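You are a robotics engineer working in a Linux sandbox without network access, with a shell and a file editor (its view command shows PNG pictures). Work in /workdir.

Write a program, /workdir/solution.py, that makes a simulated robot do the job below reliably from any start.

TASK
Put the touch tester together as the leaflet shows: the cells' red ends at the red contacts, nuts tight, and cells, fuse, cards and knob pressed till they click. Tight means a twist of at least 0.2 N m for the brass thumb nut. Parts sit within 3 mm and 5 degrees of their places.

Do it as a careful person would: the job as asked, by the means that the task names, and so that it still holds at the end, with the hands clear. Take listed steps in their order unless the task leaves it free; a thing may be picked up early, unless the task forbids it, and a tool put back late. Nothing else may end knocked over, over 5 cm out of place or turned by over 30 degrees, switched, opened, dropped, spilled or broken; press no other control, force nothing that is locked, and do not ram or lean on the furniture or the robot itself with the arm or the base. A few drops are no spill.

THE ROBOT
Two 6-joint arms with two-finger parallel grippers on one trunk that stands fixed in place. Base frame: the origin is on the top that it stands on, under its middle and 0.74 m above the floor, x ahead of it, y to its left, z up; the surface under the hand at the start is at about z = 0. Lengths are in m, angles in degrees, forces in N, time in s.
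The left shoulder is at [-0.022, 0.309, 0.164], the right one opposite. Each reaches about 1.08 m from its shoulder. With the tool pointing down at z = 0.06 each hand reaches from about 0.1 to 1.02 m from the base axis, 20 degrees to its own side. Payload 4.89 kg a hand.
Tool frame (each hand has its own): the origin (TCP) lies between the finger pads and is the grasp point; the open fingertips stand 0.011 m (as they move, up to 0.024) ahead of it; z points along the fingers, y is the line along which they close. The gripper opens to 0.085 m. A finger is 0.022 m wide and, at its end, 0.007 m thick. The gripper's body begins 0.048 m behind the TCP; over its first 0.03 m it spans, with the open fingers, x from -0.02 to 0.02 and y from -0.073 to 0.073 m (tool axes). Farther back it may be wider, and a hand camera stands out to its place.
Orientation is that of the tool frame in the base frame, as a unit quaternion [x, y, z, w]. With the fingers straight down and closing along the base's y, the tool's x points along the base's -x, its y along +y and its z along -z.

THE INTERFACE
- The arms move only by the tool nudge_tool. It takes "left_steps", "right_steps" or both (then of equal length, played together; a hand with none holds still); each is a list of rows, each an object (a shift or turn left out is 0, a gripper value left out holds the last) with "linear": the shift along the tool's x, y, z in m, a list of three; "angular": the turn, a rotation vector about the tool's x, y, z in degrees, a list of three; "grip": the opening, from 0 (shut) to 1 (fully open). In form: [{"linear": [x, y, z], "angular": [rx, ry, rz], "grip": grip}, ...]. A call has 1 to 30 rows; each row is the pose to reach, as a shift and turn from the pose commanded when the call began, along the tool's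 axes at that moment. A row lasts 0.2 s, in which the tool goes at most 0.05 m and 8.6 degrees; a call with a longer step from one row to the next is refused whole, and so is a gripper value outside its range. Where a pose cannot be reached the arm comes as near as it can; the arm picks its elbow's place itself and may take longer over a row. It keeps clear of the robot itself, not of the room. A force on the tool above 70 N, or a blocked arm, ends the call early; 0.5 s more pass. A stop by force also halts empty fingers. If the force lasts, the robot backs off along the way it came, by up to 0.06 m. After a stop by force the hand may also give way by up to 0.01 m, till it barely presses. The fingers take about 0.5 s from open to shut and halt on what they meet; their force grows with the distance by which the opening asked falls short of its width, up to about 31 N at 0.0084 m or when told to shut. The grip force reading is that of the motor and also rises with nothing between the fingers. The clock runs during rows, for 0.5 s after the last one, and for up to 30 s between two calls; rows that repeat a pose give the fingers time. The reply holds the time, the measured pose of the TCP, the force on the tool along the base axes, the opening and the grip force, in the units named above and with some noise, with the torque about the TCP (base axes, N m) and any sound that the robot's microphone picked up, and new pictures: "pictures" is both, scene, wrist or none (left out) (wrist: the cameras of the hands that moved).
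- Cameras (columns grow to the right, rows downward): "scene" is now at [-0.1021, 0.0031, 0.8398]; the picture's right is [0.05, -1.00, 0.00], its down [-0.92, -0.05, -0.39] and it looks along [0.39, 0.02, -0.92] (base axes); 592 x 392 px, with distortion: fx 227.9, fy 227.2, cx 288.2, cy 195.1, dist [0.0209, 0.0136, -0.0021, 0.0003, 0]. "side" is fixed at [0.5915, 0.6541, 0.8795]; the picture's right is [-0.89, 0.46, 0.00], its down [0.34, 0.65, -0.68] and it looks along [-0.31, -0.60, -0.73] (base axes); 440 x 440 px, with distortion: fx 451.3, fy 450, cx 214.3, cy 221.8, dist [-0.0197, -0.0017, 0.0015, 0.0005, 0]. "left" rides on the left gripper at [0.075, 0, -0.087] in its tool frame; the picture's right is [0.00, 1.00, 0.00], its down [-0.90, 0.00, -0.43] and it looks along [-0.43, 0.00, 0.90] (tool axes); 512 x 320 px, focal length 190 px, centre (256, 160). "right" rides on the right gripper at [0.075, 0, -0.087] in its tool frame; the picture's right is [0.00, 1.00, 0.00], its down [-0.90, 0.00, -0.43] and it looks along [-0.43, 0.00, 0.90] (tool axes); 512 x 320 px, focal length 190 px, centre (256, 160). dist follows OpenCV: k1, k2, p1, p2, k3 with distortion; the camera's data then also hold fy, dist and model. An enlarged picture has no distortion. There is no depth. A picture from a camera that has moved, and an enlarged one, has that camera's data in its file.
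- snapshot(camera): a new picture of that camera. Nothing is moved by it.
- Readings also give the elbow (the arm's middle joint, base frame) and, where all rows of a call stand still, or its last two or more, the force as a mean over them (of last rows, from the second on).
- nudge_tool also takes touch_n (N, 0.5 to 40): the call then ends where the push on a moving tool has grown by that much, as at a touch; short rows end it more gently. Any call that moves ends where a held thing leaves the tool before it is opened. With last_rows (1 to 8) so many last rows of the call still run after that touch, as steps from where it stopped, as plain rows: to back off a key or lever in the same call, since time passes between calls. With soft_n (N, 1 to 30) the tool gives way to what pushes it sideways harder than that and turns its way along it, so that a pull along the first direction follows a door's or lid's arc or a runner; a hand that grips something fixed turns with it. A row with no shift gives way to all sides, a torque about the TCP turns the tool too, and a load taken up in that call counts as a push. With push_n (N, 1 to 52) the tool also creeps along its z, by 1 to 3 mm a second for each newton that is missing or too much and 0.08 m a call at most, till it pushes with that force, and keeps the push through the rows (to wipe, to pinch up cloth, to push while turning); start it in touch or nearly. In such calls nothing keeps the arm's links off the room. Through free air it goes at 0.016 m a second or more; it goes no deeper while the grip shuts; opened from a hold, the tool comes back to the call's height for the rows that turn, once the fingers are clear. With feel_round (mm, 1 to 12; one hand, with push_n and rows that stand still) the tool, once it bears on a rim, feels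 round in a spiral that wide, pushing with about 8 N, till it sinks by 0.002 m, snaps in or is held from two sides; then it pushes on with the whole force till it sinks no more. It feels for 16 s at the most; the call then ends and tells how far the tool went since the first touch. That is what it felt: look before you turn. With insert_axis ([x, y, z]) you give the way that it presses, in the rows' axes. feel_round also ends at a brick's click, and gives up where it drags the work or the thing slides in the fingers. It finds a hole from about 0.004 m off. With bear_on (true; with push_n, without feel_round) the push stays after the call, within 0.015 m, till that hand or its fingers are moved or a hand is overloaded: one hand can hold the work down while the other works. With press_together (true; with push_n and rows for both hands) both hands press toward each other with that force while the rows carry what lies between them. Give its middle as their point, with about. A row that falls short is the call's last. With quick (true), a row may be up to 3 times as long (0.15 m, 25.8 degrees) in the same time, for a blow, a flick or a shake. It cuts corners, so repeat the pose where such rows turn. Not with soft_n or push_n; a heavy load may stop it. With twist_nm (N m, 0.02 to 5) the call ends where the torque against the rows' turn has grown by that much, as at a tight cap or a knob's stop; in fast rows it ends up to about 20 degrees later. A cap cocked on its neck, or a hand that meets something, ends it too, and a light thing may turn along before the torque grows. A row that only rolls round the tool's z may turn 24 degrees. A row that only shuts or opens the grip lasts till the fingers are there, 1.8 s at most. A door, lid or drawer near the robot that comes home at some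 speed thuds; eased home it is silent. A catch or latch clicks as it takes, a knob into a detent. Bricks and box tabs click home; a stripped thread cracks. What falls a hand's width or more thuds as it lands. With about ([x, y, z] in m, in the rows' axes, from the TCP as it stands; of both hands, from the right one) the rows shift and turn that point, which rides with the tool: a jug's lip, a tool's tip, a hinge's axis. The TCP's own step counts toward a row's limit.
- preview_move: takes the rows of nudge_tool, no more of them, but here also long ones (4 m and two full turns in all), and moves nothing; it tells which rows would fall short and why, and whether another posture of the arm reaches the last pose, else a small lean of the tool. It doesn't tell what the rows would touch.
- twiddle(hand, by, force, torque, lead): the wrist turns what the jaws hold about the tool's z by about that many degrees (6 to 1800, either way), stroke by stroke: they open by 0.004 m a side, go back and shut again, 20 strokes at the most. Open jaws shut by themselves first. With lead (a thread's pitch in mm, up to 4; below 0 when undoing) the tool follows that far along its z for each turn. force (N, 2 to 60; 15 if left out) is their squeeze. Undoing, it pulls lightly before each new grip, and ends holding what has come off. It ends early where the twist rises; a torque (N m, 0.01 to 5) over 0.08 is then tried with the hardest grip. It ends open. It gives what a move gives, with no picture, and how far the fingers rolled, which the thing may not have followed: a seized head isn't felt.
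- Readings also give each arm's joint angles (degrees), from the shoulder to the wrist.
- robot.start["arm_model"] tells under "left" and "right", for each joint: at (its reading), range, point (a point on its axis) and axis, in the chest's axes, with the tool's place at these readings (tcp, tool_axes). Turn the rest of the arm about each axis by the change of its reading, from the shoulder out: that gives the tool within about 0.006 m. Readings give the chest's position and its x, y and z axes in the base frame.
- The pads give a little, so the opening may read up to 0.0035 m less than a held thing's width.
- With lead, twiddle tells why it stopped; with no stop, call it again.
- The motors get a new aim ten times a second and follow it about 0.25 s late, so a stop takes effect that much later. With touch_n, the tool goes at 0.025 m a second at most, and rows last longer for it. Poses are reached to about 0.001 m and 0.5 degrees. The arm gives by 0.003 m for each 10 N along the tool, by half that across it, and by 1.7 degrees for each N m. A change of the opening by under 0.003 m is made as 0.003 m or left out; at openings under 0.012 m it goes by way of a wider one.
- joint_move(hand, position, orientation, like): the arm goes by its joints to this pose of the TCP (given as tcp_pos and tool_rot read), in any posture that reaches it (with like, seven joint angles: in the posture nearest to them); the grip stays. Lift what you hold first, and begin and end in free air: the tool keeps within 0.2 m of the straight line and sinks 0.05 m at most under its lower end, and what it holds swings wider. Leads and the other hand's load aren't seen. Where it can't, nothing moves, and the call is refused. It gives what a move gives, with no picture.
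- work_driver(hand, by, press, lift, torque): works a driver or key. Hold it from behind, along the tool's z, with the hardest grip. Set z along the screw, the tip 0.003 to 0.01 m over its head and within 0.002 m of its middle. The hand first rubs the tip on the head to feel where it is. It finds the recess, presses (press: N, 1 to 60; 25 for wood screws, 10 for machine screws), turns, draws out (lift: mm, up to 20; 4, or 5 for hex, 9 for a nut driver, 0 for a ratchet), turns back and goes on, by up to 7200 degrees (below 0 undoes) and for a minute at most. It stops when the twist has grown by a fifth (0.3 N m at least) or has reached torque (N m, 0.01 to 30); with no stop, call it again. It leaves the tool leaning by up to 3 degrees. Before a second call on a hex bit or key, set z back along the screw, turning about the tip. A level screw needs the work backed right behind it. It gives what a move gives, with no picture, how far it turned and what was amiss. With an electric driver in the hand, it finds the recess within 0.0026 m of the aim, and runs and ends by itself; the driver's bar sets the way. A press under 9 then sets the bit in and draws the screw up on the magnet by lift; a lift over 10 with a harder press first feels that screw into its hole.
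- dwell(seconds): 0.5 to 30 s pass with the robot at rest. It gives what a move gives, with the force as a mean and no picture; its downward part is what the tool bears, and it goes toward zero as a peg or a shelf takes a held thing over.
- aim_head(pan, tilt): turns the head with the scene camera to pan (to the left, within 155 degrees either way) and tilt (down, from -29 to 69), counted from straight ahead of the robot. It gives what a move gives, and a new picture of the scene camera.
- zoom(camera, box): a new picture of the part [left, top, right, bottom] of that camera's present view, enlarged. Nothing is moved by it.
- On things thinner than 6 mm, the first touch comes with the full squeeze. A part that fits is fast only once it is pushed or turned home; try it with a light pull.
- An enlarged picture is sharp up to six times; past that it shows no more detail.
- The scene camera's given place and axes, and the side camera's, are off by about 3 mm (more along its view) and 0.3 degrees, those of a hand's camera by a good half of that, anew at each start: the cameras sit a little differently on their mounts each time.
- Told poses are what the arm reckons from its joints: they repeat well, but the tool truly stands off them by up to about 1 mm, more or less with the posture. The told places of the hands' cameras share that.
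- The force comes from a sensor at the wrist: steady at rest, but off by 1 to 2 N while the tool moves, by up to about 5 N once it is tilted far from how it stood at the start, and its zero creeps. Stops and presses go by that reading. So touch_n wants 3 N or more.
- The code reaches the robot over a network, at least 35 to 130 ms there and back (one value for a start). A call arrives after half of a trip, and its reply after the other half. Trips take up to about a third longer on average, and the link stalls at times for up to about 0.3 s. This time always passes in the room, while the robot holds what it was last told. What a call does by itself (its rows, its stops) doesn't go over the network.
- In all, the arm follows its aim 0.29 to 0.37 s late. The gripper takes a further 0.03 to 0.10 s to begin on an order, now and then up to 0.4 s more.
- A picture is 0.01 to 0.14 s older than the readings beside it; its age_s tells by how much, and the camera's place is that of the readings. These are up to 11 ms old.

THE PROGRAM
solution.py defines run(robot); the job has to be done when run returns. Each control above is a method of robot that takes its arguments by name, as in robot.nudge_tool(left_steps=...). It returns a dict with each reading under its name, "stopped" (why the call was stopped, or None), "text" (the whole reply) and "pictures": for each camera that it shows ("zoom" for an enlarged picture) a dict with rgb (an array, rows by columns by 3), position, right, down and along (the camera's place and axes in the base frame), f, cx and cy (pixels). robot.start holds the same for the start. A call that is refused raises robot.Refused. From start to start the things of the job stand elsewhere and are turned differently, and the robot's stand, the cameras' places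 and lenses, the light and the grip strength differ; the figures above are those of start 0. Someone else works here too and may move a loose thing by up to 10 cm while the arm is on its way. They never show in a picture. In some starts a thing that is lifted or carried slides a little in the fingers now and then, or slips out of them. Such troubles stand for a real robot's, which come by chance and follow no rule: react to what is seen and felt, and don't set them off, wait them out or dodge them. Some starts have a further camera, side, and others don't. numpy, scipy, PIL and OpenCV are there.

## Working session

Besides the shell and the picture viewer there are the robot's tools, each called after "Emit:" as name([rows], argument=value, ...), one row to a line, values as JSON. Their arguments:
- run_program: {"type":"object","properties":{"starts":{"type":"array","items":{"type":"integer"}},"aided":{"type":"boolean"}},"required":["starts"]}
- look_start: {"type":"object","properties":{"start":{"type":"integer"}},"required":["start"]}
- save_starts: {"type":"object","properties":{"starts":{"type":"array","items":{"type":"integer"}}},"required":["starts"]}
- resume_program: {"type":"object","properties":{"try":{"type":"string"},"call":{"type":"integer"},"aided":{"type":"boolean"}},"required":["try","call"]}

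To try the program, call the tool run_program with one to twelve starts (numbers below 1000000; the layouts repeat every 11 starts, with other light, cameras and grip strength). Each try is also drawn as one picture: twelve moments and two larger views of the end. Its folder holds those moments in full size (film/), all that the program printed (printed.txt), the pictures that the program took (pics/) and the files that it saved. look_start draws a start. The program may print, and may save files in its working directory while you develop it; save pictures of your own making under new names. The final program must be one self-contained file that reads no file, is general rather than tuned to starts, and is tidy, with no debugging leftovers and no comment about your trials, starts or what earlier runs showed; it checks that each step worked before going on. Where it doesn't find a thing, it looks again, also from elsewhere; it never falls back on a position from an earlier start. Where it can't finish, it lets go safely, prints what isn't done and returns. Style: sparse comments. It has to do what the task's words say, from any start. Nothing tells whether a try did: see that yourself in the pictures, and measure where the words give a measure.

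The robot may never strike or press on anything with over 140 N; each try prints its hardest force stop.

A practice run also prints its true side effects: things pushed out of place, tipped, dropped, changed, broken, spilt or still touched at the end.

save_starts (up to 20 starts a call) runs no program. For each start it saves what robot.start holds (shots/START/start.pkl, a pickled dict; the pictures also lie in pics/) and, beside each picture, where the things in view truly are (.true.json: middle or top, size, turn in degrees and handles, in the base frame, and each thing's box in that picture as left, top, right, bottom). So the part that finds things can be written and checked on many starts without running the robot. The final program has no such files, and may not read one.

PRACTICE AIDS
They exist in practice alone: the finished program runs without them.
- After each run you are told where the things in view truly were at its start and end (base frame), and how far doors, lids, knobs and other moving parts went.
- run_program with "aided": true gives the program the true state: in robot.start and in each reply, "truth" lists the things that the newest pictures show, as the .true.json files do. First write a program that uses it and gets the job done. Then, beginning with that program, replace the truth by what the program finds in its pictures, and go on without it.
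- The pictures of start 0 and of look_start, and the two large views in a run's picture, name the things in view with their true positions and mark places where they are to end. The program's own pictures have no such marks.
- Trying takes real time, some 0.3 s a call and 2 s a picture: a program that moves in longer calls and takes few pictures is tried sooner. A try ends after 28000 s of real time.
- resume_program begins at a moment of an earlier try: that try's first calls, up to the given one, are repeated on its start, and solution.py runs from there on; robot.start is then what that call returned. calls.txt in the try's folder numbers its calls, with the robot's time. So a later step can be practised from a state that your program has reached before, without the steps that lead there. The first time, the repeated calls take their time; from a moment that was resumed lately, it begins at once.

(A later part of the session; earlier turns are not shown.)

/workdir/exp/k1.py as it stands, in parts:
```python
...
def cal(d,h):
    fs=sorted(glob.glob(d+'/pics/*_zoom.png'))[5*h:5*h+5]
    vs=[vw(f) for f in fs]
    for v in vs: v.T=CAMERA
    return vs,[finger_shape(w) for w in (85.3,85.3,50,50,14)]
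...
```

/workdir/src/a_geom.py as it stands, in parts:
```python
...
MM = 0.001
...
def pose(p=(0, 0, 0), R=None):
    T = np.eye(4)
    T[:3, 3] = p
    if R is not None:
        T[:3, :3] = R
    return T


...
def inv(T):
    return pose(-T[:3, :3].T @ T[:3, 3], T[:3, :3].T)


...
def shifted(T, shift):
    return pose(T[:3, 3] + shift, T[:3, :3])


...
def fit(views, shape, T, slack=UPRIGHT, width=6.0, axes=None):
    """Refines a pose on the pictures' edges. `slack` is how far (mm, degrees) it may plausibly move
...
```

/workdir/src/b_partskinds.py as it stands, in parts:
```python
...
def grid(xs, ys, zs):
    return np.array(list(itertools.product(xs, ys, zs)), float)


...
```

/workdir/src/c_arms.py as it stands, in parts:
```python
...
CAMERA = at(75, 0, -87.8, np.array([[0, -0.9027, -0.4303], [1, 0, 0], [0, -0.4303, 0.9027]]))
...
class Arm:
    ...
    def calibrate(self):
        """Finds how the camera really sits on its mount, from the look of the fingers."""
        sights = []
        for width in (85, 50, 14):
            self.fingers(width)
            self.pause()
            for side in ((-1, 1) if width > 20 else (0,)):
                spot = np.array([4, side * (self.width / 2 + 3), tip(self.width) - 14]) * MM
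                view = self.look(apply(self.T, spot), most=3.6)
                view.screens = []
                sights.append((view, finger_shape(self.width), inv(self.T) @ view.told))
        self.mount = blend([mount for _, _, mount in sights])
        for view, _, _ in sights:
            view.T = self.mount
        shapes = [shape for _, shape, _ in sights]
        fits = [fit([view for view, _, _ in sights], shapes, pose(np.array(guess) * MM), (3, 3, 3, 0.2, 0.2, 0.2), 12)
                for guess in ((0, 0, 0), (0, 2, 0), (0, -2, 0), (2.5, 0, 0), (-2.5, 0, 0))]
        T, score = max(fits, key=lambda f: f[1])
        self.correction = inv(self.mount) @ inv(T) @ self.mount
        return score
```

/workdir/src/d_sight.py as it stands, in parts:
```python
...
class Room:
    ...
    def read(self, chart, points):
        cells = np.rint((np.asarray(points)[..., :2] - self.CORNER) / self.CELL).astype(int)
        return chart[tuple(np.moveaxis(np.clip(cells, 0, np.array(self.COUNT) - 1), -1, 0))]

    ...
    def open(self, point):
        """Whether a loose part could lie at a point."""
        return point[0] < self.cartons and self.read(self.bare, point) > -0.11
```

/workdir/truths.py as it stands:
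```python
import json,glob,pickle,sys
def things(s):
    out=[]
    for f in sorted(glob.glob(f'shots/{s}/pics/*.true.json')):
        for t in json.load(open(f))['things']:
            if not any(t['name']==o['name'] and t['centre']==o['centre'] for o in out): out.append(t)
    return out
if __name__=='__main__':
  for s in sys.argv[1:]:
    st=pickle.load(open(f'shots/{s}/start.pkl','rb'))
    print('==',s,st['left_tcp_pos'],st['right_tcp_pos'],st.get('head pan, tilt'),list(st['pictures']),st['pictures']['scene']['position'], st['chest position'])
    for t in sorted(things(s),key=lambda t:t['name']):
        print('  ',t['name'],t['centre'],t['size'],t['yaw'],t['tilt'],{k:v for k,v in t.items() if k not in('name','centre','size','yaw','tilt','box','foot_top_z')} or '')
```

```bash
cd /workdir && cat src/d_sight.py src/e_job.py exp/e6.py exp/dump.py exp/off.py
```

```text
# ---------------------------------------------------------------- finding things by colour

HUES = {MAT: (172, 202, 0.17, 0.43), RED: (335, 371, 0.4, 1.1), ORANGE: (11, 35, 0.4, 1.1), YELLOW: (35, 68, 0.33, 1.1),
        GREEN: (95, 160, 0.27, 1.1), BLUE: (210, 245, 0.46, 1.1), PURPLE: (250, 305, 0.3, 1.1)}
MAT_RGB = np.array([75.0, 101.0, 105.0])


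def mat_colour(views):
    """How a camera shows the mat, which sets its white balance."""
    pixels = np.vstack([view.rgb[::4, ::4].reshape(-1, 3) for view in views]).astype(np.float32)
    h, s, v = cv2.cvtColor(pixels[None], cv2.COLOR_RGB2HSV)[0].T
    teal = (h > 150) & (h < 210) & (s > 0.14) & (s < 0.45) & (v > 0.6 * np.median(v))
    return np.median(pixels[teal], axis=0) if teal.sum() > 500 else MAT_RGB


def paint(view, mat):
    """Sorts the pixels into colour classes."""
    rgb = cv2.GaussianBlur((view.rgb * MAT_RGB / mat).astype(np.float32), (0, 0), 0.8)
    h, s, v = cv2.split(cv2.cvtColor(rgb, cv2.COLOR_RGB2HSV))
    labels = np.full(h.shape, GREY, np.uint16)
    for colour, (h0, h1, s0, s1) in HUES.items():
        labels[((h - h0) % 360 < h1 - h0) & (s > s0) & (s < s1) & (v > 26)] = colour
    share = (labels == MAT).astype(np.float32)
    lit, cover = (cv2.GaussianBlur(cv2.resize(a, (64, 40), interpolation=cv2.INTER_AREA), (0, 0), 4)
                  for a in (share * v, share))
    light = cv2.resize((lit + 0.002 * MAT_RGB[2]) / (cover + 0.002), tuple(view.size))
    labels[(s < 0.17) & (v > 1.13 * light)] = WHITE
    view.labels = labels
    blank(view)


def blank(view):
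    """Takes the pixels that show the robot or a screen out of the colour classes."""
    pixels = np.stack(np.meshgrid(np.arange(4, view.size[0], 8), np.arange(4, view.size[1], 8)), -1)
    hidden = view.blocked(view.on_level(pixels.reshape(-1, 2), 0.01)).reshape(pixels.shape[:2])
    view.labels[cv2.resize(hidden.astype(np.uint8), tuple(view.size), interpolation=cv2.INTER_NEAREST) > 0] = 0


def labels_at(view, points):
    pixels = view.project(points)
    x, y = np.moveaxis(np.clip(pixels, 0, view.size - 1).astype(int), -1, 0)
    return view.labels[y, x] * view.inside(pixels)


def steepness(view, point):
    return max(0.0, unit(view.eye - point)[2])


def agreement(views, kind, poses):
    """How well the colours in the pictures agree with a kind of thing at each of the poses."""
    points = np.einsum("nij,kj->nki", poses[:, :3, :3], kind.probes) + poses[:, None, :3, 3]
    hits, seen = np.full(points.shape[:2], 0.01), np.full(points.shape[:2], 0.025)
    for view in views:
        labels, weight = labels_at(view, points), steepness(view, points.mean((0, 1))) ** 4
        hits += weight * (labels & kind.colours > 0)
        seen += weight * (labels > 0)
    return (hits / seen) @ kind.weights


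def facing(views, point, reach, most=6):
    """The pictures that show the surroundings of a point best."""
    spots = point + np.vstack([ring(0, 0, r * reach, 0, 6) for r in (0.1, 0.5, 0.9)])
    worth = [np.mean(labels_at(view, spots) > 0) * steepness(view, point) ** 3 for view in views]
    return [views[k] for k in np.argsort(worth)[::-1][:most] if worth[k] > 0.12 * max(worth) > 0]


def sites(views, kind, known):
    """Places where one of the kind's telling patches shows that is not part of a known thing,
    each with its sights: (eye, ray, possible middles)."""
    found = []
    for view, (colours, middles, area) in itertools.product(views, kind.patches):
        _, patch, stats, centres = cv2.connectedComponentsWithStats((view.labels & colours > 0).astype(np.uint8))
        for thing in known:
            own = thing.kind.colours
            pixels = view.project(apply(thing.T, thing.kind.probes[(own & colours > 0) & (own & (own - 1) == 0)]))
            x, y = pixels[view.inside(pixels, 1)].astype(int).T
            stats[patch[y, x], 4] = 0
        stats, pixels = stats[1:], centres[1:] + 0.5
        points = view.on_level(pixels, apply(kind.rests[0], middles[0])[2])
        areas = stats[:, 4] * ((points - view.eye) @ view.T[:3, 2] / view.f / MM) ** 2
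        whole = view.inside(stats[:, :2], 1) & view.inside(stats[:, :2] + stats[:, 2:4], 1)
        for k in np.flatnonzero((areas > area[0]) & (areas < area[1]) & (stats[:, 4] > 5)):
            worth = steepness(view, points[k]) - 0.3 * (not whole[k])
            found.append((worth, points[k], (view.eye, view.rays(pixels[k]), middles)))
    groups = []
    for worth, point, sight in sorted(found, key=lambda f: -f[0]):
        group = next((g for p, g in groups if np.linalg.norm(p - point) < 0.014), None)
        if group is not None:
            group.append(sight)
        elif worth > 0.35:
            groups.append((point, [sight]))
    return groups


def guesses(kind, rest, sights):
    """Poses, for one way of lying, that put a telling patch where it is seen."""
    turned = np.array([flat((0, 0, 0), yaw) @ rest for yaw in kind.yaws])
    poses = []
    for eye, ray, middles in sights:
        for middle, lift in itertools.product(middles, kind.lifts):
            point = eye + ray * (apply(rest, middle)[2] + lift - eye[2]) / ray[2]
            poses.append(turned.copy())
            poses[-1][:, :3, 3] = point - turned[:, :3, :3] @ middle
    return np.concatenate(poses)


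def jiggle(views, kind, T, spread):
    """Tries small shifts and turns for a better agreement of colours."""
    chance = np.random.default_rng(0)
    middle = apply(T, kind.shape.middle)
    for scale in (1.0, 0.5):
        steps = chance.normal(0, scale * spread, (120, 3)) * (1, 1, 1 / max(kind.reach, 0.02))
        steps[0] = 0
        poses = np.array([flat(middle + (x, y, 0), math.degrees(a)) @ shifted(T, -middle) for x, y, a in steps])
        marks = agreement(views, kind, poses)
        best = poses[marks >= marks.max() - 0.012]
        T = blend(best) if gap(best[0], best[-1])[1] < 15 else best[0]
    return T


def silhouette(view, colours):
    """The picture reduced to its filled patches of some colours."""
    patches = cv2.findContours((view.labels & colours > 0).astype(np.uint8), cv2.RETR_EXTERNAL, cv2.CHAIN_APPROX_NONE)[0]
    filled = cv2.drawContours(np.zeros(view.rgb.shape, np.uint8), patches, -1, (5, 5, 5), -1)
    plain = copy.copy(view)
    plain.tone = cv2.GaussianBlur(filled.astype(np.float32), (0, 0), 1.0)
    return plain


def refine(views, kind, T, slack, doubt, axes=None, shape=None):
    """Fits a pose that may be off by `doubt`, both directly and by way of the thing's silhouette."""
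    if not views:
        return T, 0.0
    pixel = np.mean([np.linalg.norm(view.eye - apply(T, kind.shape.middle)) / view.f for view in views])
    shape = shape or (kind.standing if T[2, 2] > 0.9 else kind.shape)
    fits = [fit(views, shape, T, slack, np.clip(doubt / pixel, 2.5, 10), axes)]
    if kind.core:
        colours, core = kind.core
        rough = fit([silhouette(view, colours) for view in views], core, T, slack, max(2 * doubt / pixel, 3), axes)[0]
        fits.append(fit(views, shape, rough, slack, np.clip(0.6 * MM / pixel, 2, 5), axes))
    return max(fits, key=lambda f: f[1])


def locate(views, kind, known, allowed, count=3):
    """Sightings (mark, pose) of a kind of thing at places that `allowed` accepts, the best first."""
    options = []
    for point, sights in sites(views, kind, known):
        shown = facing(views, point, 1.5 * kind.reach, 4) if allowed(point) else []
        best = []
        for rest in kind.rests if shown else ():
            poses = guesses(kind, rest, sights[:2])
            marks = agreement(shown, kind, poses)
            for _ in range(kind.tries):
                k = np.argmax(marks)
                best.append((marks[k], poses[k]))
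                marks[np.einsum("nij,ij->n", poses[:, :3, :3], poses[k, :3, :3]) > 2.6] = 0
        if best and max(mark for mark, _ in best) > 0.55:
            options.append((max(mark for mark, _ in best), best, shown))
    sightings = []
    for top, best, shown in sorted(options, key=lambda o: -o[0])[:count]:
        fits = []
        for _, T in sorted((b for b in best if b[0] > top - 0.2), key=lambda b: -b[0]):
            T = jiggle(shown, kind, T, 1.0 * MM + 0.03 * kind.reach)
            near = facing(shown, apply(T, kind.shape.middle), kind.reach, 3)
            T, score = refine(near, kind, T, kind.slack, 1.5 * MM + 0.02 * kind.reach)
            fits.append((score * agreement(shown, kind, T[None])[0] ** 2, T))
        sightings.append(max(fits, key=lambda f: f[0]))
    distinct = []
    for mark, T in sorted(sightings, key=lambda s: -s[0]):
        middle = apply(T, kind.shape.middle)
        if all(np.linalg.norm(middle - apply(U, kind.shape.middle)) > 0.014 for _, U in distinct):
            distinct.append((mark, T))
    return distinct


# ---------------------------------------------------------------- the room

class Thing:
    def __init__(self, kind, T):
        self.kind, self.T = kind, T

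    @property
    def middle(self):
        return apply(self.T, self.kind.shape.middle)

    def distance(self, points):
        gaps = np.linalg.norm(points - self.middle, axis=1) - self.kind.reach
        near = gaps < 0.08
        if near.any():
            gaps[near] = np.maximum(gaps[near], self.kind.shape.distance(apply(inv(self.T), points[near])))
        return gaps


class Room:
    """The bench as far as it is known: walls, cartons, leaflet, parts, and the low rests that are not mat."""
    CELL, CORNER, COUNT = 0.003, np.array([-0.15, -0.9]), (300, 600)
    RESTS = "rests"

    def __init__(self):
        self.things = []
        self.wall, self.cartons, self.leaflet = -0.69, 0.47, None
        self.mat = np.zeros(self.COUNT, bool)
        self.bare = np.zeros(self.COUNT, np.float32)
        self.spots = np.pad(np.stack(np.indices(self.COUNT), -1) * self.CELL + self.CORNER, ((0, 0), (0, 0), (0, 1)))

    def read(self, chart, points):
        cells = np.rint((np.asarray(points)[..., :2] - self.CORNER) / self.CELL).astype(int)
        return chart[tuple(np.moveaxis(np.clip(cells, 0, np.array(self.COUNT) - 1), -1, 0))]

    def distance(self, points, skip=()):
        x, y, z = points.T
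        gaps = [z, y - self.wall, self.cartons + 0.2 - x, np.maximum(self.cartons - 0.008 - x, z - 0.108)]
        if self.leaflet is None:
            gaps.append(np.maximum(0.38 - x, z - 0.27))
        else:
            gaps.append(LEAFLET.distance(apply(inv(self.leaflet), points)) - 0.002)
        if self.RESTS not in skip:
            gaps.append(self.from_rests(points))
        return np.min(gaps + [thing.distance(points) for thing in self.things if thing not in skip], axis=0)

    def from_rests(self, points):
        return np.maximum(self.read(self.bare, points), points[:, 2] - 0.017)

    def chart(self, views):
        """Notes where the pictures show the mat."""
        for view in views:
            steep = view.eye[2] > 0.5 * np.linalg.norm(self.spots - view.eye, axis=-1)
            seen = np.zeros(self.COUNT, np.uint8)
            seen[steep] = labels_at(view, self.spots[steep]) == MAT
            self.mat |= cv2.morphologyEx(seen, cv2.MORPH_OPEN, np.ones((2, 2))) > 0
        self.measure()

    def clear(self, thing):
        """What hid the mat under a loose thing was the thing itself."""
        corners = (apply(thing.T, thing.kind.shape.points)[:, :2] - self.CORNER) / self.CELL
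        under = np.zeros(self.COUNT, np.uint8)
        cv2.fillConvexPoly(under, cv2.convexHull(np.rint(corners[:, ::-1]).astype(np.int32)), 1)
        self.mat |= cv2.dilate(under, np.ones((5, 5))) > 0
        self.measure()

    def measure(self):
        solid = cv2.morphologyEx((~self.mat).astype(np.uint8), cv2.MORPH_OPEN, np.ones((5, 5)))
        inside, outside = (cv2.distanceTransform(a, cv2.DIST_L2, 5) for a in (solid, 1 - solid))
        self.bare = (outside - inside) * self.CELL

    def outline(self):
        """Finds the side wall, the leaflet and the row of cartons from the edges of the mat."""
        xs, ys = self.spots[:, 0, 0], self.spots[0, :, 1]
        share = self.mat[(xs > 0.15) & (xs < 0.45)].mean(0)
        self.wall = min(-0.69, ys[np.argmax(share > 0.45)] - 0.21)
        along = np.linspace(-200, 200, 11)
        inner = np.vstack([grid(along, (-90, -70, -30), [0]), grid((-204, 204), (-85, -70, -55), [0])]) * MM
        outer = np.vstack([grid(along, [-103], [0]), grid((-217, 217), (-95, -85, -75), [0])]) * MM
        middles = grid(np.arange(0.45, 0.68, 0.005), np.arange(-0.35, 0.35, 0.005), [0])
        best = 0.0
        for yaw in np.arange(-120, -60, 1.5):
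            hidden, shown = (self.read(self.mat, middles[:, None] + apply(flat((0, 0, 0), yaw), points)).mean(1)
                             for points in (inner, outer))
            marks = shown * (1 - hidden)
            if marks.max() > max(best, 0.55):
                best, self.leaflet = marks.max(), flat(middles[marks >= marks.max() - 0.01].mean(0), yaw)
        if self.leaflet is not None:
            beside = (np.abs(ys - self.leaflet[1, 3]) > 0.25) & (share > 0.45)
            share = self.mat[:, beside].mean(1)
            self.cartons = xs[np.argmax((xs > 0.44) & (share < 0.72))] - 0.003

    def backdrop(self):
        """Screens for the printed things at the back, whose pictures must not be taken for parts."""
        if self.leaflet is None:
            return []
        return [(CARTONS, pose(EX * self.cartons)), (LEAFLET_SCREEN, self.leaflet)]

    def open(self, point):
        """Whether a loose part could lie at a point."""
        return point[0] < self.cartons and self.read(self.bare, point) > -0.11


# ---------------------------------------------------------------- keeping track of the parts

NUMBERS = {"cell": 2, "nut": 2}
SURVEY = ((65, 0.37), (28, 0.37), (-12, 0.35), (-52, 0.32))


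class Bench:
    """Both arms and what they have seen."""

    def __init__(self, robot):
        self.room = Room()
        self.arms = [Arm(robot, name, self.room) for name in ("left", "right")]
        self.arms[0].other, self.arms[1].other = self.arms[::-1]

    def park(self, arm):
        spot = pose(np.array([0.4, -0.52, 0.35]) * arm.chain.flip, DOWN)
        return gap(arm.aim, spot)[0] < 0.01 or arm.go(spot)

    def use(self, arm):
        """Gets the other arm out of the way."""
        self.park(arm.other)
        return arm

    def prepare(self):
        for arm in self.arms:
            arm.line(shifted(arm.aim, EZ * max(0.01, 0.36 - arm.aim[2, 3])), 0.04)
        for arm in sorted(self.arms, key=lambda a: abs(a.T[1, 3])):
            self.park(arm)
        for arm in self.arms:
            arm.calibrate()
            arm.fingers(85)

    def sweep(self, arm, stops, height=0.33):
        """Overviews from stops (bearing, radius) round the arm's foot."""
        views = []
        for bearing, radius in stops:
            out, side = (rot(EZ * (bearing + a)) @ EX * arm.chain.flip for a in (0, 90 if bearing < 0 else -90))
            spot = pose(arm.chain.base * (1, 1, 0) + out * radius + EZ * height, frame(-EZ, side))
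            if self.use(arm).free(spot[None], 0.02)[0] and arm.go(spot):
                views.append(arm.overview())
        if arm.mat is None and views:
            arm.mat = mat_colour(views)
            for view in views:
                paint(view, arm.mat)
        return views

    def survey(self):
        left, right = self.arms
        views = self.sweep(left, SURVEY[::-1]) + self.sweep(right, SURVEY[:3])
        self.room.chart(views)
        self.room.outline()
        views += self.sweep(right, SURVEY[3:])
        self.room.chart(views[-1:])
        for view in views:
            view.screens += self.room.backdrop()
            blank(view)
        for kind in KINDS.values():
            for mark, T in locate(views, kind, self.room.things, self.room.open, 4)[:NUMBERS.get(kind.name, 1)]:
                if mark > 0.15:
                    self.room.things.append(Thing(kind, T))
                    self.room.clear(self.room.things[-1])
        return views

    def inspect(self, thing, arm, near=None):
        """Finds a thing's pose from two close views; False if it is not where it was."""
        kind, views = thing.kind, []
        self.use(arm)
        spots = thing.middle + np.vstack([np.eye(3), -np.eye(3)]) * (0.75 * kind.reach + 0.014)
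        for _ in range(2):
            taken = [view.eye for view in views]
            for spot in itertools.islice(arm.viewpoints(thing.middle, 0.15 + 0.8 * kind.reach, taken, near), 4):
                if arm.go(spot):
                    views.append(arm.look(spots, 1.1))
                    break
        others = [t for t in self.room.things if t is not thing]
        found = locate(views, kind, others, lambda p: np.linalg.norm((p - thing.middle)[:2]) < kind.reach + 0.02, 2)
        thing.views = views
        if not found or found[0][0] < 0.15:
            return False
        thing.mark, thing.T = found[0]
        return True
def run(robot):
    import pickle
    spy(robot)
    b=Bench(robot); b.prepare(); views=b.survey(); log=[]
    sur=[(t.kind.name,t.T.copy()) for t in b.room.things]
    for t in sorted(b.room.things,key=lambda t:t.middle[1]):
        arm=b.arms[0] if t.middle[1]>0.05 else b.arms[1]
        if arm.width>60: arm.fingers(40)
        T0=t.T.copy(); ok=b.inspect(t,arm)
        if not ok or t.mark<0.4 or len(t.views)<2: print(t.kind.name,ok,len(t.views),round(getattr(t,'mark',0),2))
        log.append((t.kind.name,T0,t.T,[dumpview(v) for v in t.views]))
    pickle.dump(dict(survey=[dumpview(v) for v in views],sur=sur,close=log,room=(b.room.mat,b.room.wall,b.room.cartons,b.room.leaflet)),open('look.pkl','wb'))


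def dumpview(v):
    return dict(rgb=v.rgb,f=v.f,c=v.centre,T=v.T,told=v.told,tool=v.tool,bars=v.bars,labels=v.labels,
                screens=[(list(s.corners),T) for s,T in v.screens])
def spy(robot):
    pv=robot.preview_move
    def f(**k):
        try: r=pv(**k)
        except robot.Refused as x: print('refused',x); raise
        if 'every row is in reach' not in r['text']: print('preview:',r['text'][:200].replace('\n',' '))
        return r
    robot.preview_move=f
import pickle,glob,sys,json,os,time
import numpy as np, cv2
src=''.join(open(f).read() for f in sorted(glob.glob('/workdir/src/[a-z]_*.py')))
exec(compile(src,'src','exec'))
def loadsurvey(d):
    log,truth=pickle.load(open(d+'/survey.pkl','rb'))
    views=[]
    for e in log:
        t=e['told']
        v=View(dict(rgb=e['rgb'],f=e['f'],cx=e['c'][0],cy=e['c'][1],position=t[:3,3],right=t[:3,0],down=t[:3,1],along=t[:3,2]))
        v.T=e['T']; v.tool=e['tool']; v.hand=e['hand']; v.poses=e['poses']; v.width=e['width']
        v.screens=[(gripper_shape(v.width),v.tool)]
        views.append(v)
    if len(views)>12:
        out=[]
        for k in range(0,len(views),4):
            a,b,c,d=views[k:k+4]
            rgb=np.vstack([np.hstack([a.rgb,b.rgb]),np.hstack([c.rgb,d.rgb])[80:]]); t=a.told
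            v=View(dict(rgb=rgb,f=a.f,cx=a.centre[0],cy=a.centre[1],position=t[:3,3],right=t[:3,0],down=t[:3,1],along=t[:3,2]))
            for n in 'T tool hand poses width screens'.split(): setattr(v,n,getattr(a,n))
            out.append(v)
        views=out
    return views
def truth(s):
    sys.path.insert(0,'/workdir')
    from truths import things
    out=[]
    for k in (s%11,s%11+11):
        if k<20:
            for t in things(k):
                if not any(t['name']==o['name'] and np.allclose(t['centre'],o['centre'],atol=0.01) for o in out): out.append(t)
    return out
RUNS=sorted(d for d in glob.glob('/workdir/runs/0[01]*_start*') if os.path.exists(d+'/survey.pkl') and '008' not in d)
def startof(d): return int(d.split('start')[-1])
CH={'left':Chain([0.06,0.42,0.164]),'right':Chain([0.06,-0.42,0.164])}
def prep(views):
    mats={h:mat_colour([v for v in views if v.hand==h] or views) for h in CH}
    for v in views:
        caps={h:CH[h].links(CH[h].solve(v.poses[h]))[0][0] for h in CH}
        v.bars=np.vstack([STAND]+[c[:7] if h==v.hand else c for h,c in caps.items()])
        paint(v,mats[v.hand])
    return views
TN={'cover':'tester cover','chassis':'touch tester chassis','board':'main board','cell':'cell','nut':'brass thumb nut','knob':'round knob','fuse':'fuse'}
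def truthof(tr,name): return [t for t in tr if t['name']==TN.get(name,name.replace(' card',' model card'))]
PAL={GREY:(70,70,70),MAT:(0,110,110),RED:(255,0,0),ORANGE:(255,130,0),YELLOW:(255,255,0),GREEN:(0,255,0),BLUE:(0,0,255),PURPLE:(200,0,255),WHITE:(255,255,255)}
def labimg(v):
    im=np.zeros_like(v.rgb)
    for k,c in PAL.items(): im[v.labels==k]=c
    return im
def undump(e):
    t=e['told']
    v=View(dict(rgb=e['rgb'],f=e['f'],cx=e['c'][0],cy=e['c'][1],position=t[:3,3],right=t[:3,0],down=t[:3,1],along=t[:3,2]))
    v.T=e['T']; v.tool=e['tool']; v.bars=e['bars']; v.labels=e['labels']
    v.screens=[(Shape(hiding=[c*1000 for c in cs]),T) for cs,T in e['screens']]
    return v
def overlay(v,items,gain=1.3):
    im=np.clip(v.rgb*gain,0,255).astype(np.uint8).copy()
    for shape,T in items:
        _,_,p,_=edge_samples(v,shape,T,3.0)
        for x,y in v.project(apply(T,p)): im[min(int(y),im.shape[0]-1),min(int(x),im.shape[1]-1)]=(255,0,255)
    return im
def show(ims,cols=3,scale=1.0,out='v/m.png'):
    from PIL import Image
    sys.path.insert(0,'/workdir')
    from mont import mont
    mont([Image.fromarray(i) for i in ims],out,cols,scale)
```

```bash
cd /workdir && ls start0/pics runs | head -80; python truths.py 0 | head -60; ls v
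```

```text
runs:
002_start2
003_start7
004_start3
005_start3
006_start3
007_start3
008_start3
009_start5
010_start0
010_start1
010_start10
010_start14
010_start2
010_start4
010_start6
010_start7
010_start8
010_start9
011_start7
012_start11
012_start12
012_start13
012_start15
012_start16
012_start17
012_start19
012_start20
012_start21
012_start25

start0/pics:
000_left.json
000_left.png
000_right.json
000_right.png
000_scene.json
000_scene.png
000_side.json
000_side.png
== 0 [0.4723, -0.049, 0.2756] [0.5049, -0.5736, 0.3373] [3.1, 67.1] ['scene', 'right', 'left', 'side'] [-0.1021  0.0031  0.8398] [0.0, -0.0, 0.1641]
   blue model card [0.308, -0.338, 0.026] [0.008, 0.03, 0.042] -90.0 1 
   brass thumb nut [0.171, 0.34, 0.007] [0.026, 0.026, 0.014] 112.0 0 
   brass thumb nut [0.262, 0.338, 0.007] [0.026, 0.026, 0.014] 140.0 0 
   cell [0.349, -0.478, 0.009] [0.065, 0.018, 0.018] 29.0 9 
   cell [0.434, -0.414, 0.009] [0.065, 0.018, 0.018] 166.0 9 
   main board [0.388, -0.285, 0.018] [0.15, 0.05, 0.036] 83.0 0 
   red model card [0.308, -0.242, 0.026] [0.008, 0.03, 0.042] -90.0 1 
   round knob [0.218, 0.45, 0.008] [0.022, 0.022, 0.016] -176.0 0 
   sealed cragfil carton [0.623, -0.61, 0.052] [0.1, 0.165, 0.103] -88.0 0 
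   sealed cragfil carton [0.617, -0.485, 0.052] [0.1, 0.165, 0.103] -92.0 0 
   sealed cragfil carton [0.621, -0.355, 0.052] [0.1, 0.165, 0.103] -89.0 0 
   tester cover [0.19, 0.16, 0.014] [0.21, 0.18, 0.028] -80.0 0 
   tester leaflet [0.583, -0.031, 0.133] [0.42, 0.193, 0.265] -81.0 0 
   touch tester chassis [0.29, -0.072, 0.026] [0.21, 0.18, 0.051] 2.0 0 
   white model card [0.308, -0.211, 0.026] [0.008, 0.03, 0.042] -90.0 1 
   yellow model card [0.308, -0.306, 0.026] [0.008, 0.03, 0.042] -90.0 1 
m.png
m1.png
m2.png
sc0.png
sc1.png
sc2.png
z0.png
z1.png
```

View /workdir/start0/pics/000_scene.png

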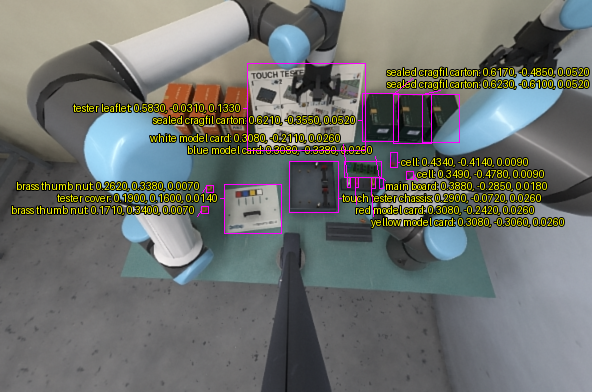

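```bash
cd /workdir && python - <<'E'
import re
p='src/c_arms.py'; s=open(p).read()
old=s[s.index("        fits = [fit([view for view, _, _ in sights], shapes, pose(np.array(guess)"):s.index("        T, score = max(fits")]
new='''        offsets = [(x, y, z) for x, y in ((0, 0), (0, 2.2), (0, -2.2), (2.2, 0), (-2.2, 0)) for z in (0, 4.5, -4.5)]
        fits = [fit([view for view, _, _ in sights], shapes, pose(self.mount[:3, :3] @ offset * MM),
                    (4, 4, 4, 0.2, 0.2, 0.2), 12) for offset in offsets]
'''
s=s.replace(old,new); open(p,'w').write(s)
E
cat exp/k1.py; cat exp/p4.py; head -20 runs/012_start13/calls.txt; ls runs/012_start13 | head -20; sed -n 1,12p exp/p3.py
```

```text
exec(open('/workdir/exp/off.py').read())
from PIL import Image
def vw(f):
    j=json.load(open(f[:-4]+'.json')); j['rgb']=np.array(Image.open(f).convert('RGB')); return View(j)
def cal(d,h):
    fs=sorted(glob.glob(d+'/pics/*_zoom.png'))[5*h:5*h+5]
    vs=[vw(f) for f in fs]
    for v in vs: v.T=CAMERA
    return vs,[finger_shape(w) for w in (85.3,85.3,50,50,14)]
if __name__=='__main__':
  for d in sys.argv[1:]:
    for h in (0,1):
        vs,shapes=cal('runs/'+d,h); out=[]
        for g in [(0,0,0),(0,2,0),(0,-2,0),(2.5,0,0),(-2.5,0,0),(0,0,4),(0,0,-4),(0,0,8),(0,0,-8)]:
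            T,s=fit(vs,shapes,pose(CAMERA[:3,:3]@np.array(g)*MM),(4,4,4,.2,.2,.2),12)
            c=inv(CAMERA)@inv(T)@CAMERA
            out.append((round(s,2),tuple((c[:3,3]*1000).round(1).tolist())))
        print(d,h,sorted(set(out))[::-1][:4])
        if d.endswith('13') and h==1:
            T=max((fit(vs,shapes,pose(CAMERA[:3,:3]@np.array((0,0,g))*MM),(4,4,4,.2,.2,.2),12) for g in (-8,-4,0,4,8)),key=lambda f:f[1])[0]
            show([overlay(v,[(s,T)],2.0) for v,s in zip(vs,shapes)][::2],3)
exec(open('/workdir/exp/off.py').read())
import collections
runs=sorted(glob.glob('runs/01[12]_start*'))[int(sys.argv[1])::2]
res=[]
for d in runs:
    D=pickle.load(open(d+'/look.pkl','rb')); tr=truth(startof(d))
    things=[Thing(KINDS[n],T0) for n,T0,_,_ in D['close']]
    for th,(name,T0,T,vs) in zip(things,D['close']):
        if len(sys.argv)>2 and not any(k in name for k in sys.argv[2].split(',')): continue
        vs=[undump(e) for e in vs]; kind=th.kind; t0=time.time()
        f=locate(vs,kind,[t for t in things if t is not th],lambda p:np.linalg.norm((p-th.middle)[:2])<kind.reach+0.02,2)
        if not f: print(d,name,'none'); continue
        m,T=f[0]; c=apply(T,kind.shape.middle); t=min(truthof(tr,name),key=lambda t:np.linalg.norm(c-t['centre']))
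        tilt=angle(T[:3,2],EZ)-t['tilt'] if name!='cell' else angle(T[:3,0],EZ)-90
        res.append((d,name,m,min(agreement([v],kind,T[None])[0] for v in vs),(c-t['centre'])*1000,tilt,time.time()-t0,T))
pickle.dump(res,open(f'/tmp/r{sys.argv[1]}.pkl','wb'))
1 1.3 s nudge_tool
2 2.6 s nudge_tool
3 2.6 s preview_move
4 5.3 s nudge_tool
5 5.4 s preview_move
6 8.1 s nudge_tool
7 9.6 s nudge_tool
8 10.6 s dwell
9 10.7 s zoom
10 10.7 s zoom
11 12.4 s nudge_tool
12 13.5 s dwell
13 13.5 s zoom
14 13.6 s zoom
15 15.3 s nudge_tool
16 16.3 s dwell
17 16.4 s zoom
18 18.9 s nudge_tool
19 20.3 s nudge_tool
20 21.4 s dwell
calls.txt
film
film.png
look.pkl
pics
printed.txt
solution.py
exec(open('/workdir/exp/off.py').read())
ims=[]
for spec in sys.argv[2:]:
    run,names=spec.split(':')
    D=pickle.load(open(f'runs/{run}/look.pkl','rb'))
    for name,T0,T,vs in D['close']:
        if name in names.split(','):
            ims+=[overlay(undump(e),[(KINDS[name].shape,T)]) for e in vs]
            print(name,T[:3,3].round(4),round(angle(T[:3,2],EZ),1))
show(ims,int(sys.argv[1]),1.0 if int(sys.argv[1])<4 else 0.75)
```

```bash
cd /workdir && cat > exp/k2.py <<'E'
exec(open('/workdir/exp/k1.py').read().split("if __name__")[0])
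for d in sys.argv[1:]:
    line=d
    for h in (0,1):
        vs,shapes=cal('runs/'+d,h); out=[]; t0=time.time()
        for g in [(x, y, z) for x, y in ((0, 0), (0, 2.2), (0, -2.2), (2.2, 0), (-2.2, 0)) for z in (0, 4.5, -4.5)]:
            T,s=fit(vs,shapes,pose(CAMERA[:3,:3]@np.array(g)*MM),(4,4,4,.2,.2,.2),12)
            c=inv(CAMERA)@inv(T)@CAMERA
            out.append((round(s,2),tuple((c[:3,3]*1000).round(1).tolist())))
        b=max(out); n=sum(np.linalg.norm(np.subtract(o[1],b[1]))<0.5 for o in out)
        line+=f' | {b} n={n} {time.time()-t0:.1f}s'
    print(line)
E
python exp/k2.py $(cd runs; ls -d 012_start*)
```

```text
012_start11 | (0.54, (-1.5, 1.1, 1.8)) n=11 1.8s | (0.64, (-0.1, -1.7, -1.9)) n=9 1.7s
012_start12 | (0.57, (0.2, 1.4, 0.3)) n=11 1.8s | (0.68, (-0.8, -0.1, 4.5)) n=9 1.6s
012_start13 | (0.57, (1.8, 0.8, 3.9)) n=8 1.7s | (0.63, (-1.1, 0.8, 6.5)) n=7 1.7s
012_start15 | (0.67, (2.4, -0.9, -1.8)) n=9 1.7s | (0.64, (-1.7, -1.9, -1.1)) n=10 1.8s
012_start16 | (0.57, (2.4, -0.7, 2.6)) n=2 1.7s | (0.64, (0.9, -1.9, -0.6)) n=9 1.8s
012_start17 | (0.62, (-0.9, -1.2, -2.3)) n=10 1.8s | (0.63, (2.0, -2.0, 3.5)) n=5 1.7s
012_start19 | (0.59, (-0.7, 0.7, 0.1)) n=12 1.7s | (0.67, (-1.0, -1.8, -0.2)) n=12 1.6s
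012_start20 | (0.66, (-0.6, -2.0, 2.7)) n=8 1.7s | (0.68, (-0.4, -1.4, -1.3)) n=12 1.7s
012_start21 | (0.67, (0.7, -1.5, -1.0)) n=1 1.6s | (0.62, (0.4, -0.4, -1.6)) n=8 1.7s
012_start25 | (0.58, (-0.5, -0.3, 3.8)) n=10 1.7s | (0.68, (0.6, 0.5, 1.7)) n=11 1.7s
```

```bash
cd /workdir && cat > exp/k2.py <<'E'
exec(open('/workdir/exp/k1.py').read().split("if __name__")[0])
for d in sys.argv[1:]:
    for h in (0,1):
        vs,shapes=cal('runs/'+d,h); out=[]; t0=time.time()
        for g in [(x, y, z) for x, y in ((0, 0), (0, 2.2), (0, -2.2), (2.2, 0), (-2.2, 0)) for z in (0, 4.5, -4.5)]:
            T,s=fit(vs,shapes,pose(CAMERA[:3,:3]@np.array(g)*MM),(4,4,4,.2,.2,.2),12)
            out.append((s,T))
        B=max(out,key=lambda o:o[0])[1]; o2=[]
        for g in grid((-.7,.7),(-.7,.7),(-1.5,1.5)):
            T,s=fit(vs,shapes,shifted(B,CAMERA[:3,:3]@g*MM),(4,4,4,.2,.2,.2),5); o2.append((s,T))
        f=lambda L:sorted({(round(s,2),tuple(((inv(CAMERA)@inv(T)@CAMERA)[:3,3]*1000).round(1).tolist())) for s,T in L})[::-1][:3]
        print(d,h,f(out),'\n      ',f(o2))
E
python exp/k2.py 012_start16 012_start21 012_start17
```

```text
012_start16 0 [(0.57, (2.4, -0.7, 2.6)), (0.42, (3.1, 0.1, 0.6)), (0.41, (2.6, -1.4, 2.6))] 
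       [(0.57, (2.4, -0.7, 2.6)), (0.56, (2.4, -0.7, 2.6))]
012_start16 1 [(0.64, (0.9, -1.9, -0.6)), (0.64, (0.9, -1.9, -0.7)), (0.43, (1.0, -1.1, -2.7))] 
       [(0.64, (0.9, -1.9, -0.6)), (0.64, (0.9, -2.0, -0.6))]
012_start21 0 [(0.67, (0.7, -1.5, -1.0)), (0.56, (0.3, -0.8, -1.5)), (0.23, (1.5, -0.9, 0.9))] 
       [(0.58, (0.4, -1.1, -1.4)), (0.57, (0.4, -1.1, -1.4)), (0.57, (0.4, -1.1, -1.5))]
012_start21 1 [(0.62, (0.4, -0.4, -1.6)), (0.62, (0.4, -0.5, -1.6)), (0.55, (0.4, -0.6, -1.0))] 
       [(0.64, (0.4, -0.5, -1.5))]
012_start17 0 [(0.62, (-0.9, -1.2, -2.3)), (0.62, (-0.9, -1.2, -2.4)), (0.48, (-1.1, -3.0, 0.7))] 
       [(0.61, (-0.9, -1.3, -2.3))]
012_start17 1 [(0.63, (2.0, -2.0, 3.5)), (0.42, (2.2, -0.5, 0.1)), (0.33, (2.0, 1.6, -4.1))] 
       [(0.63, (2.0, -2.1, 3.5))]
```

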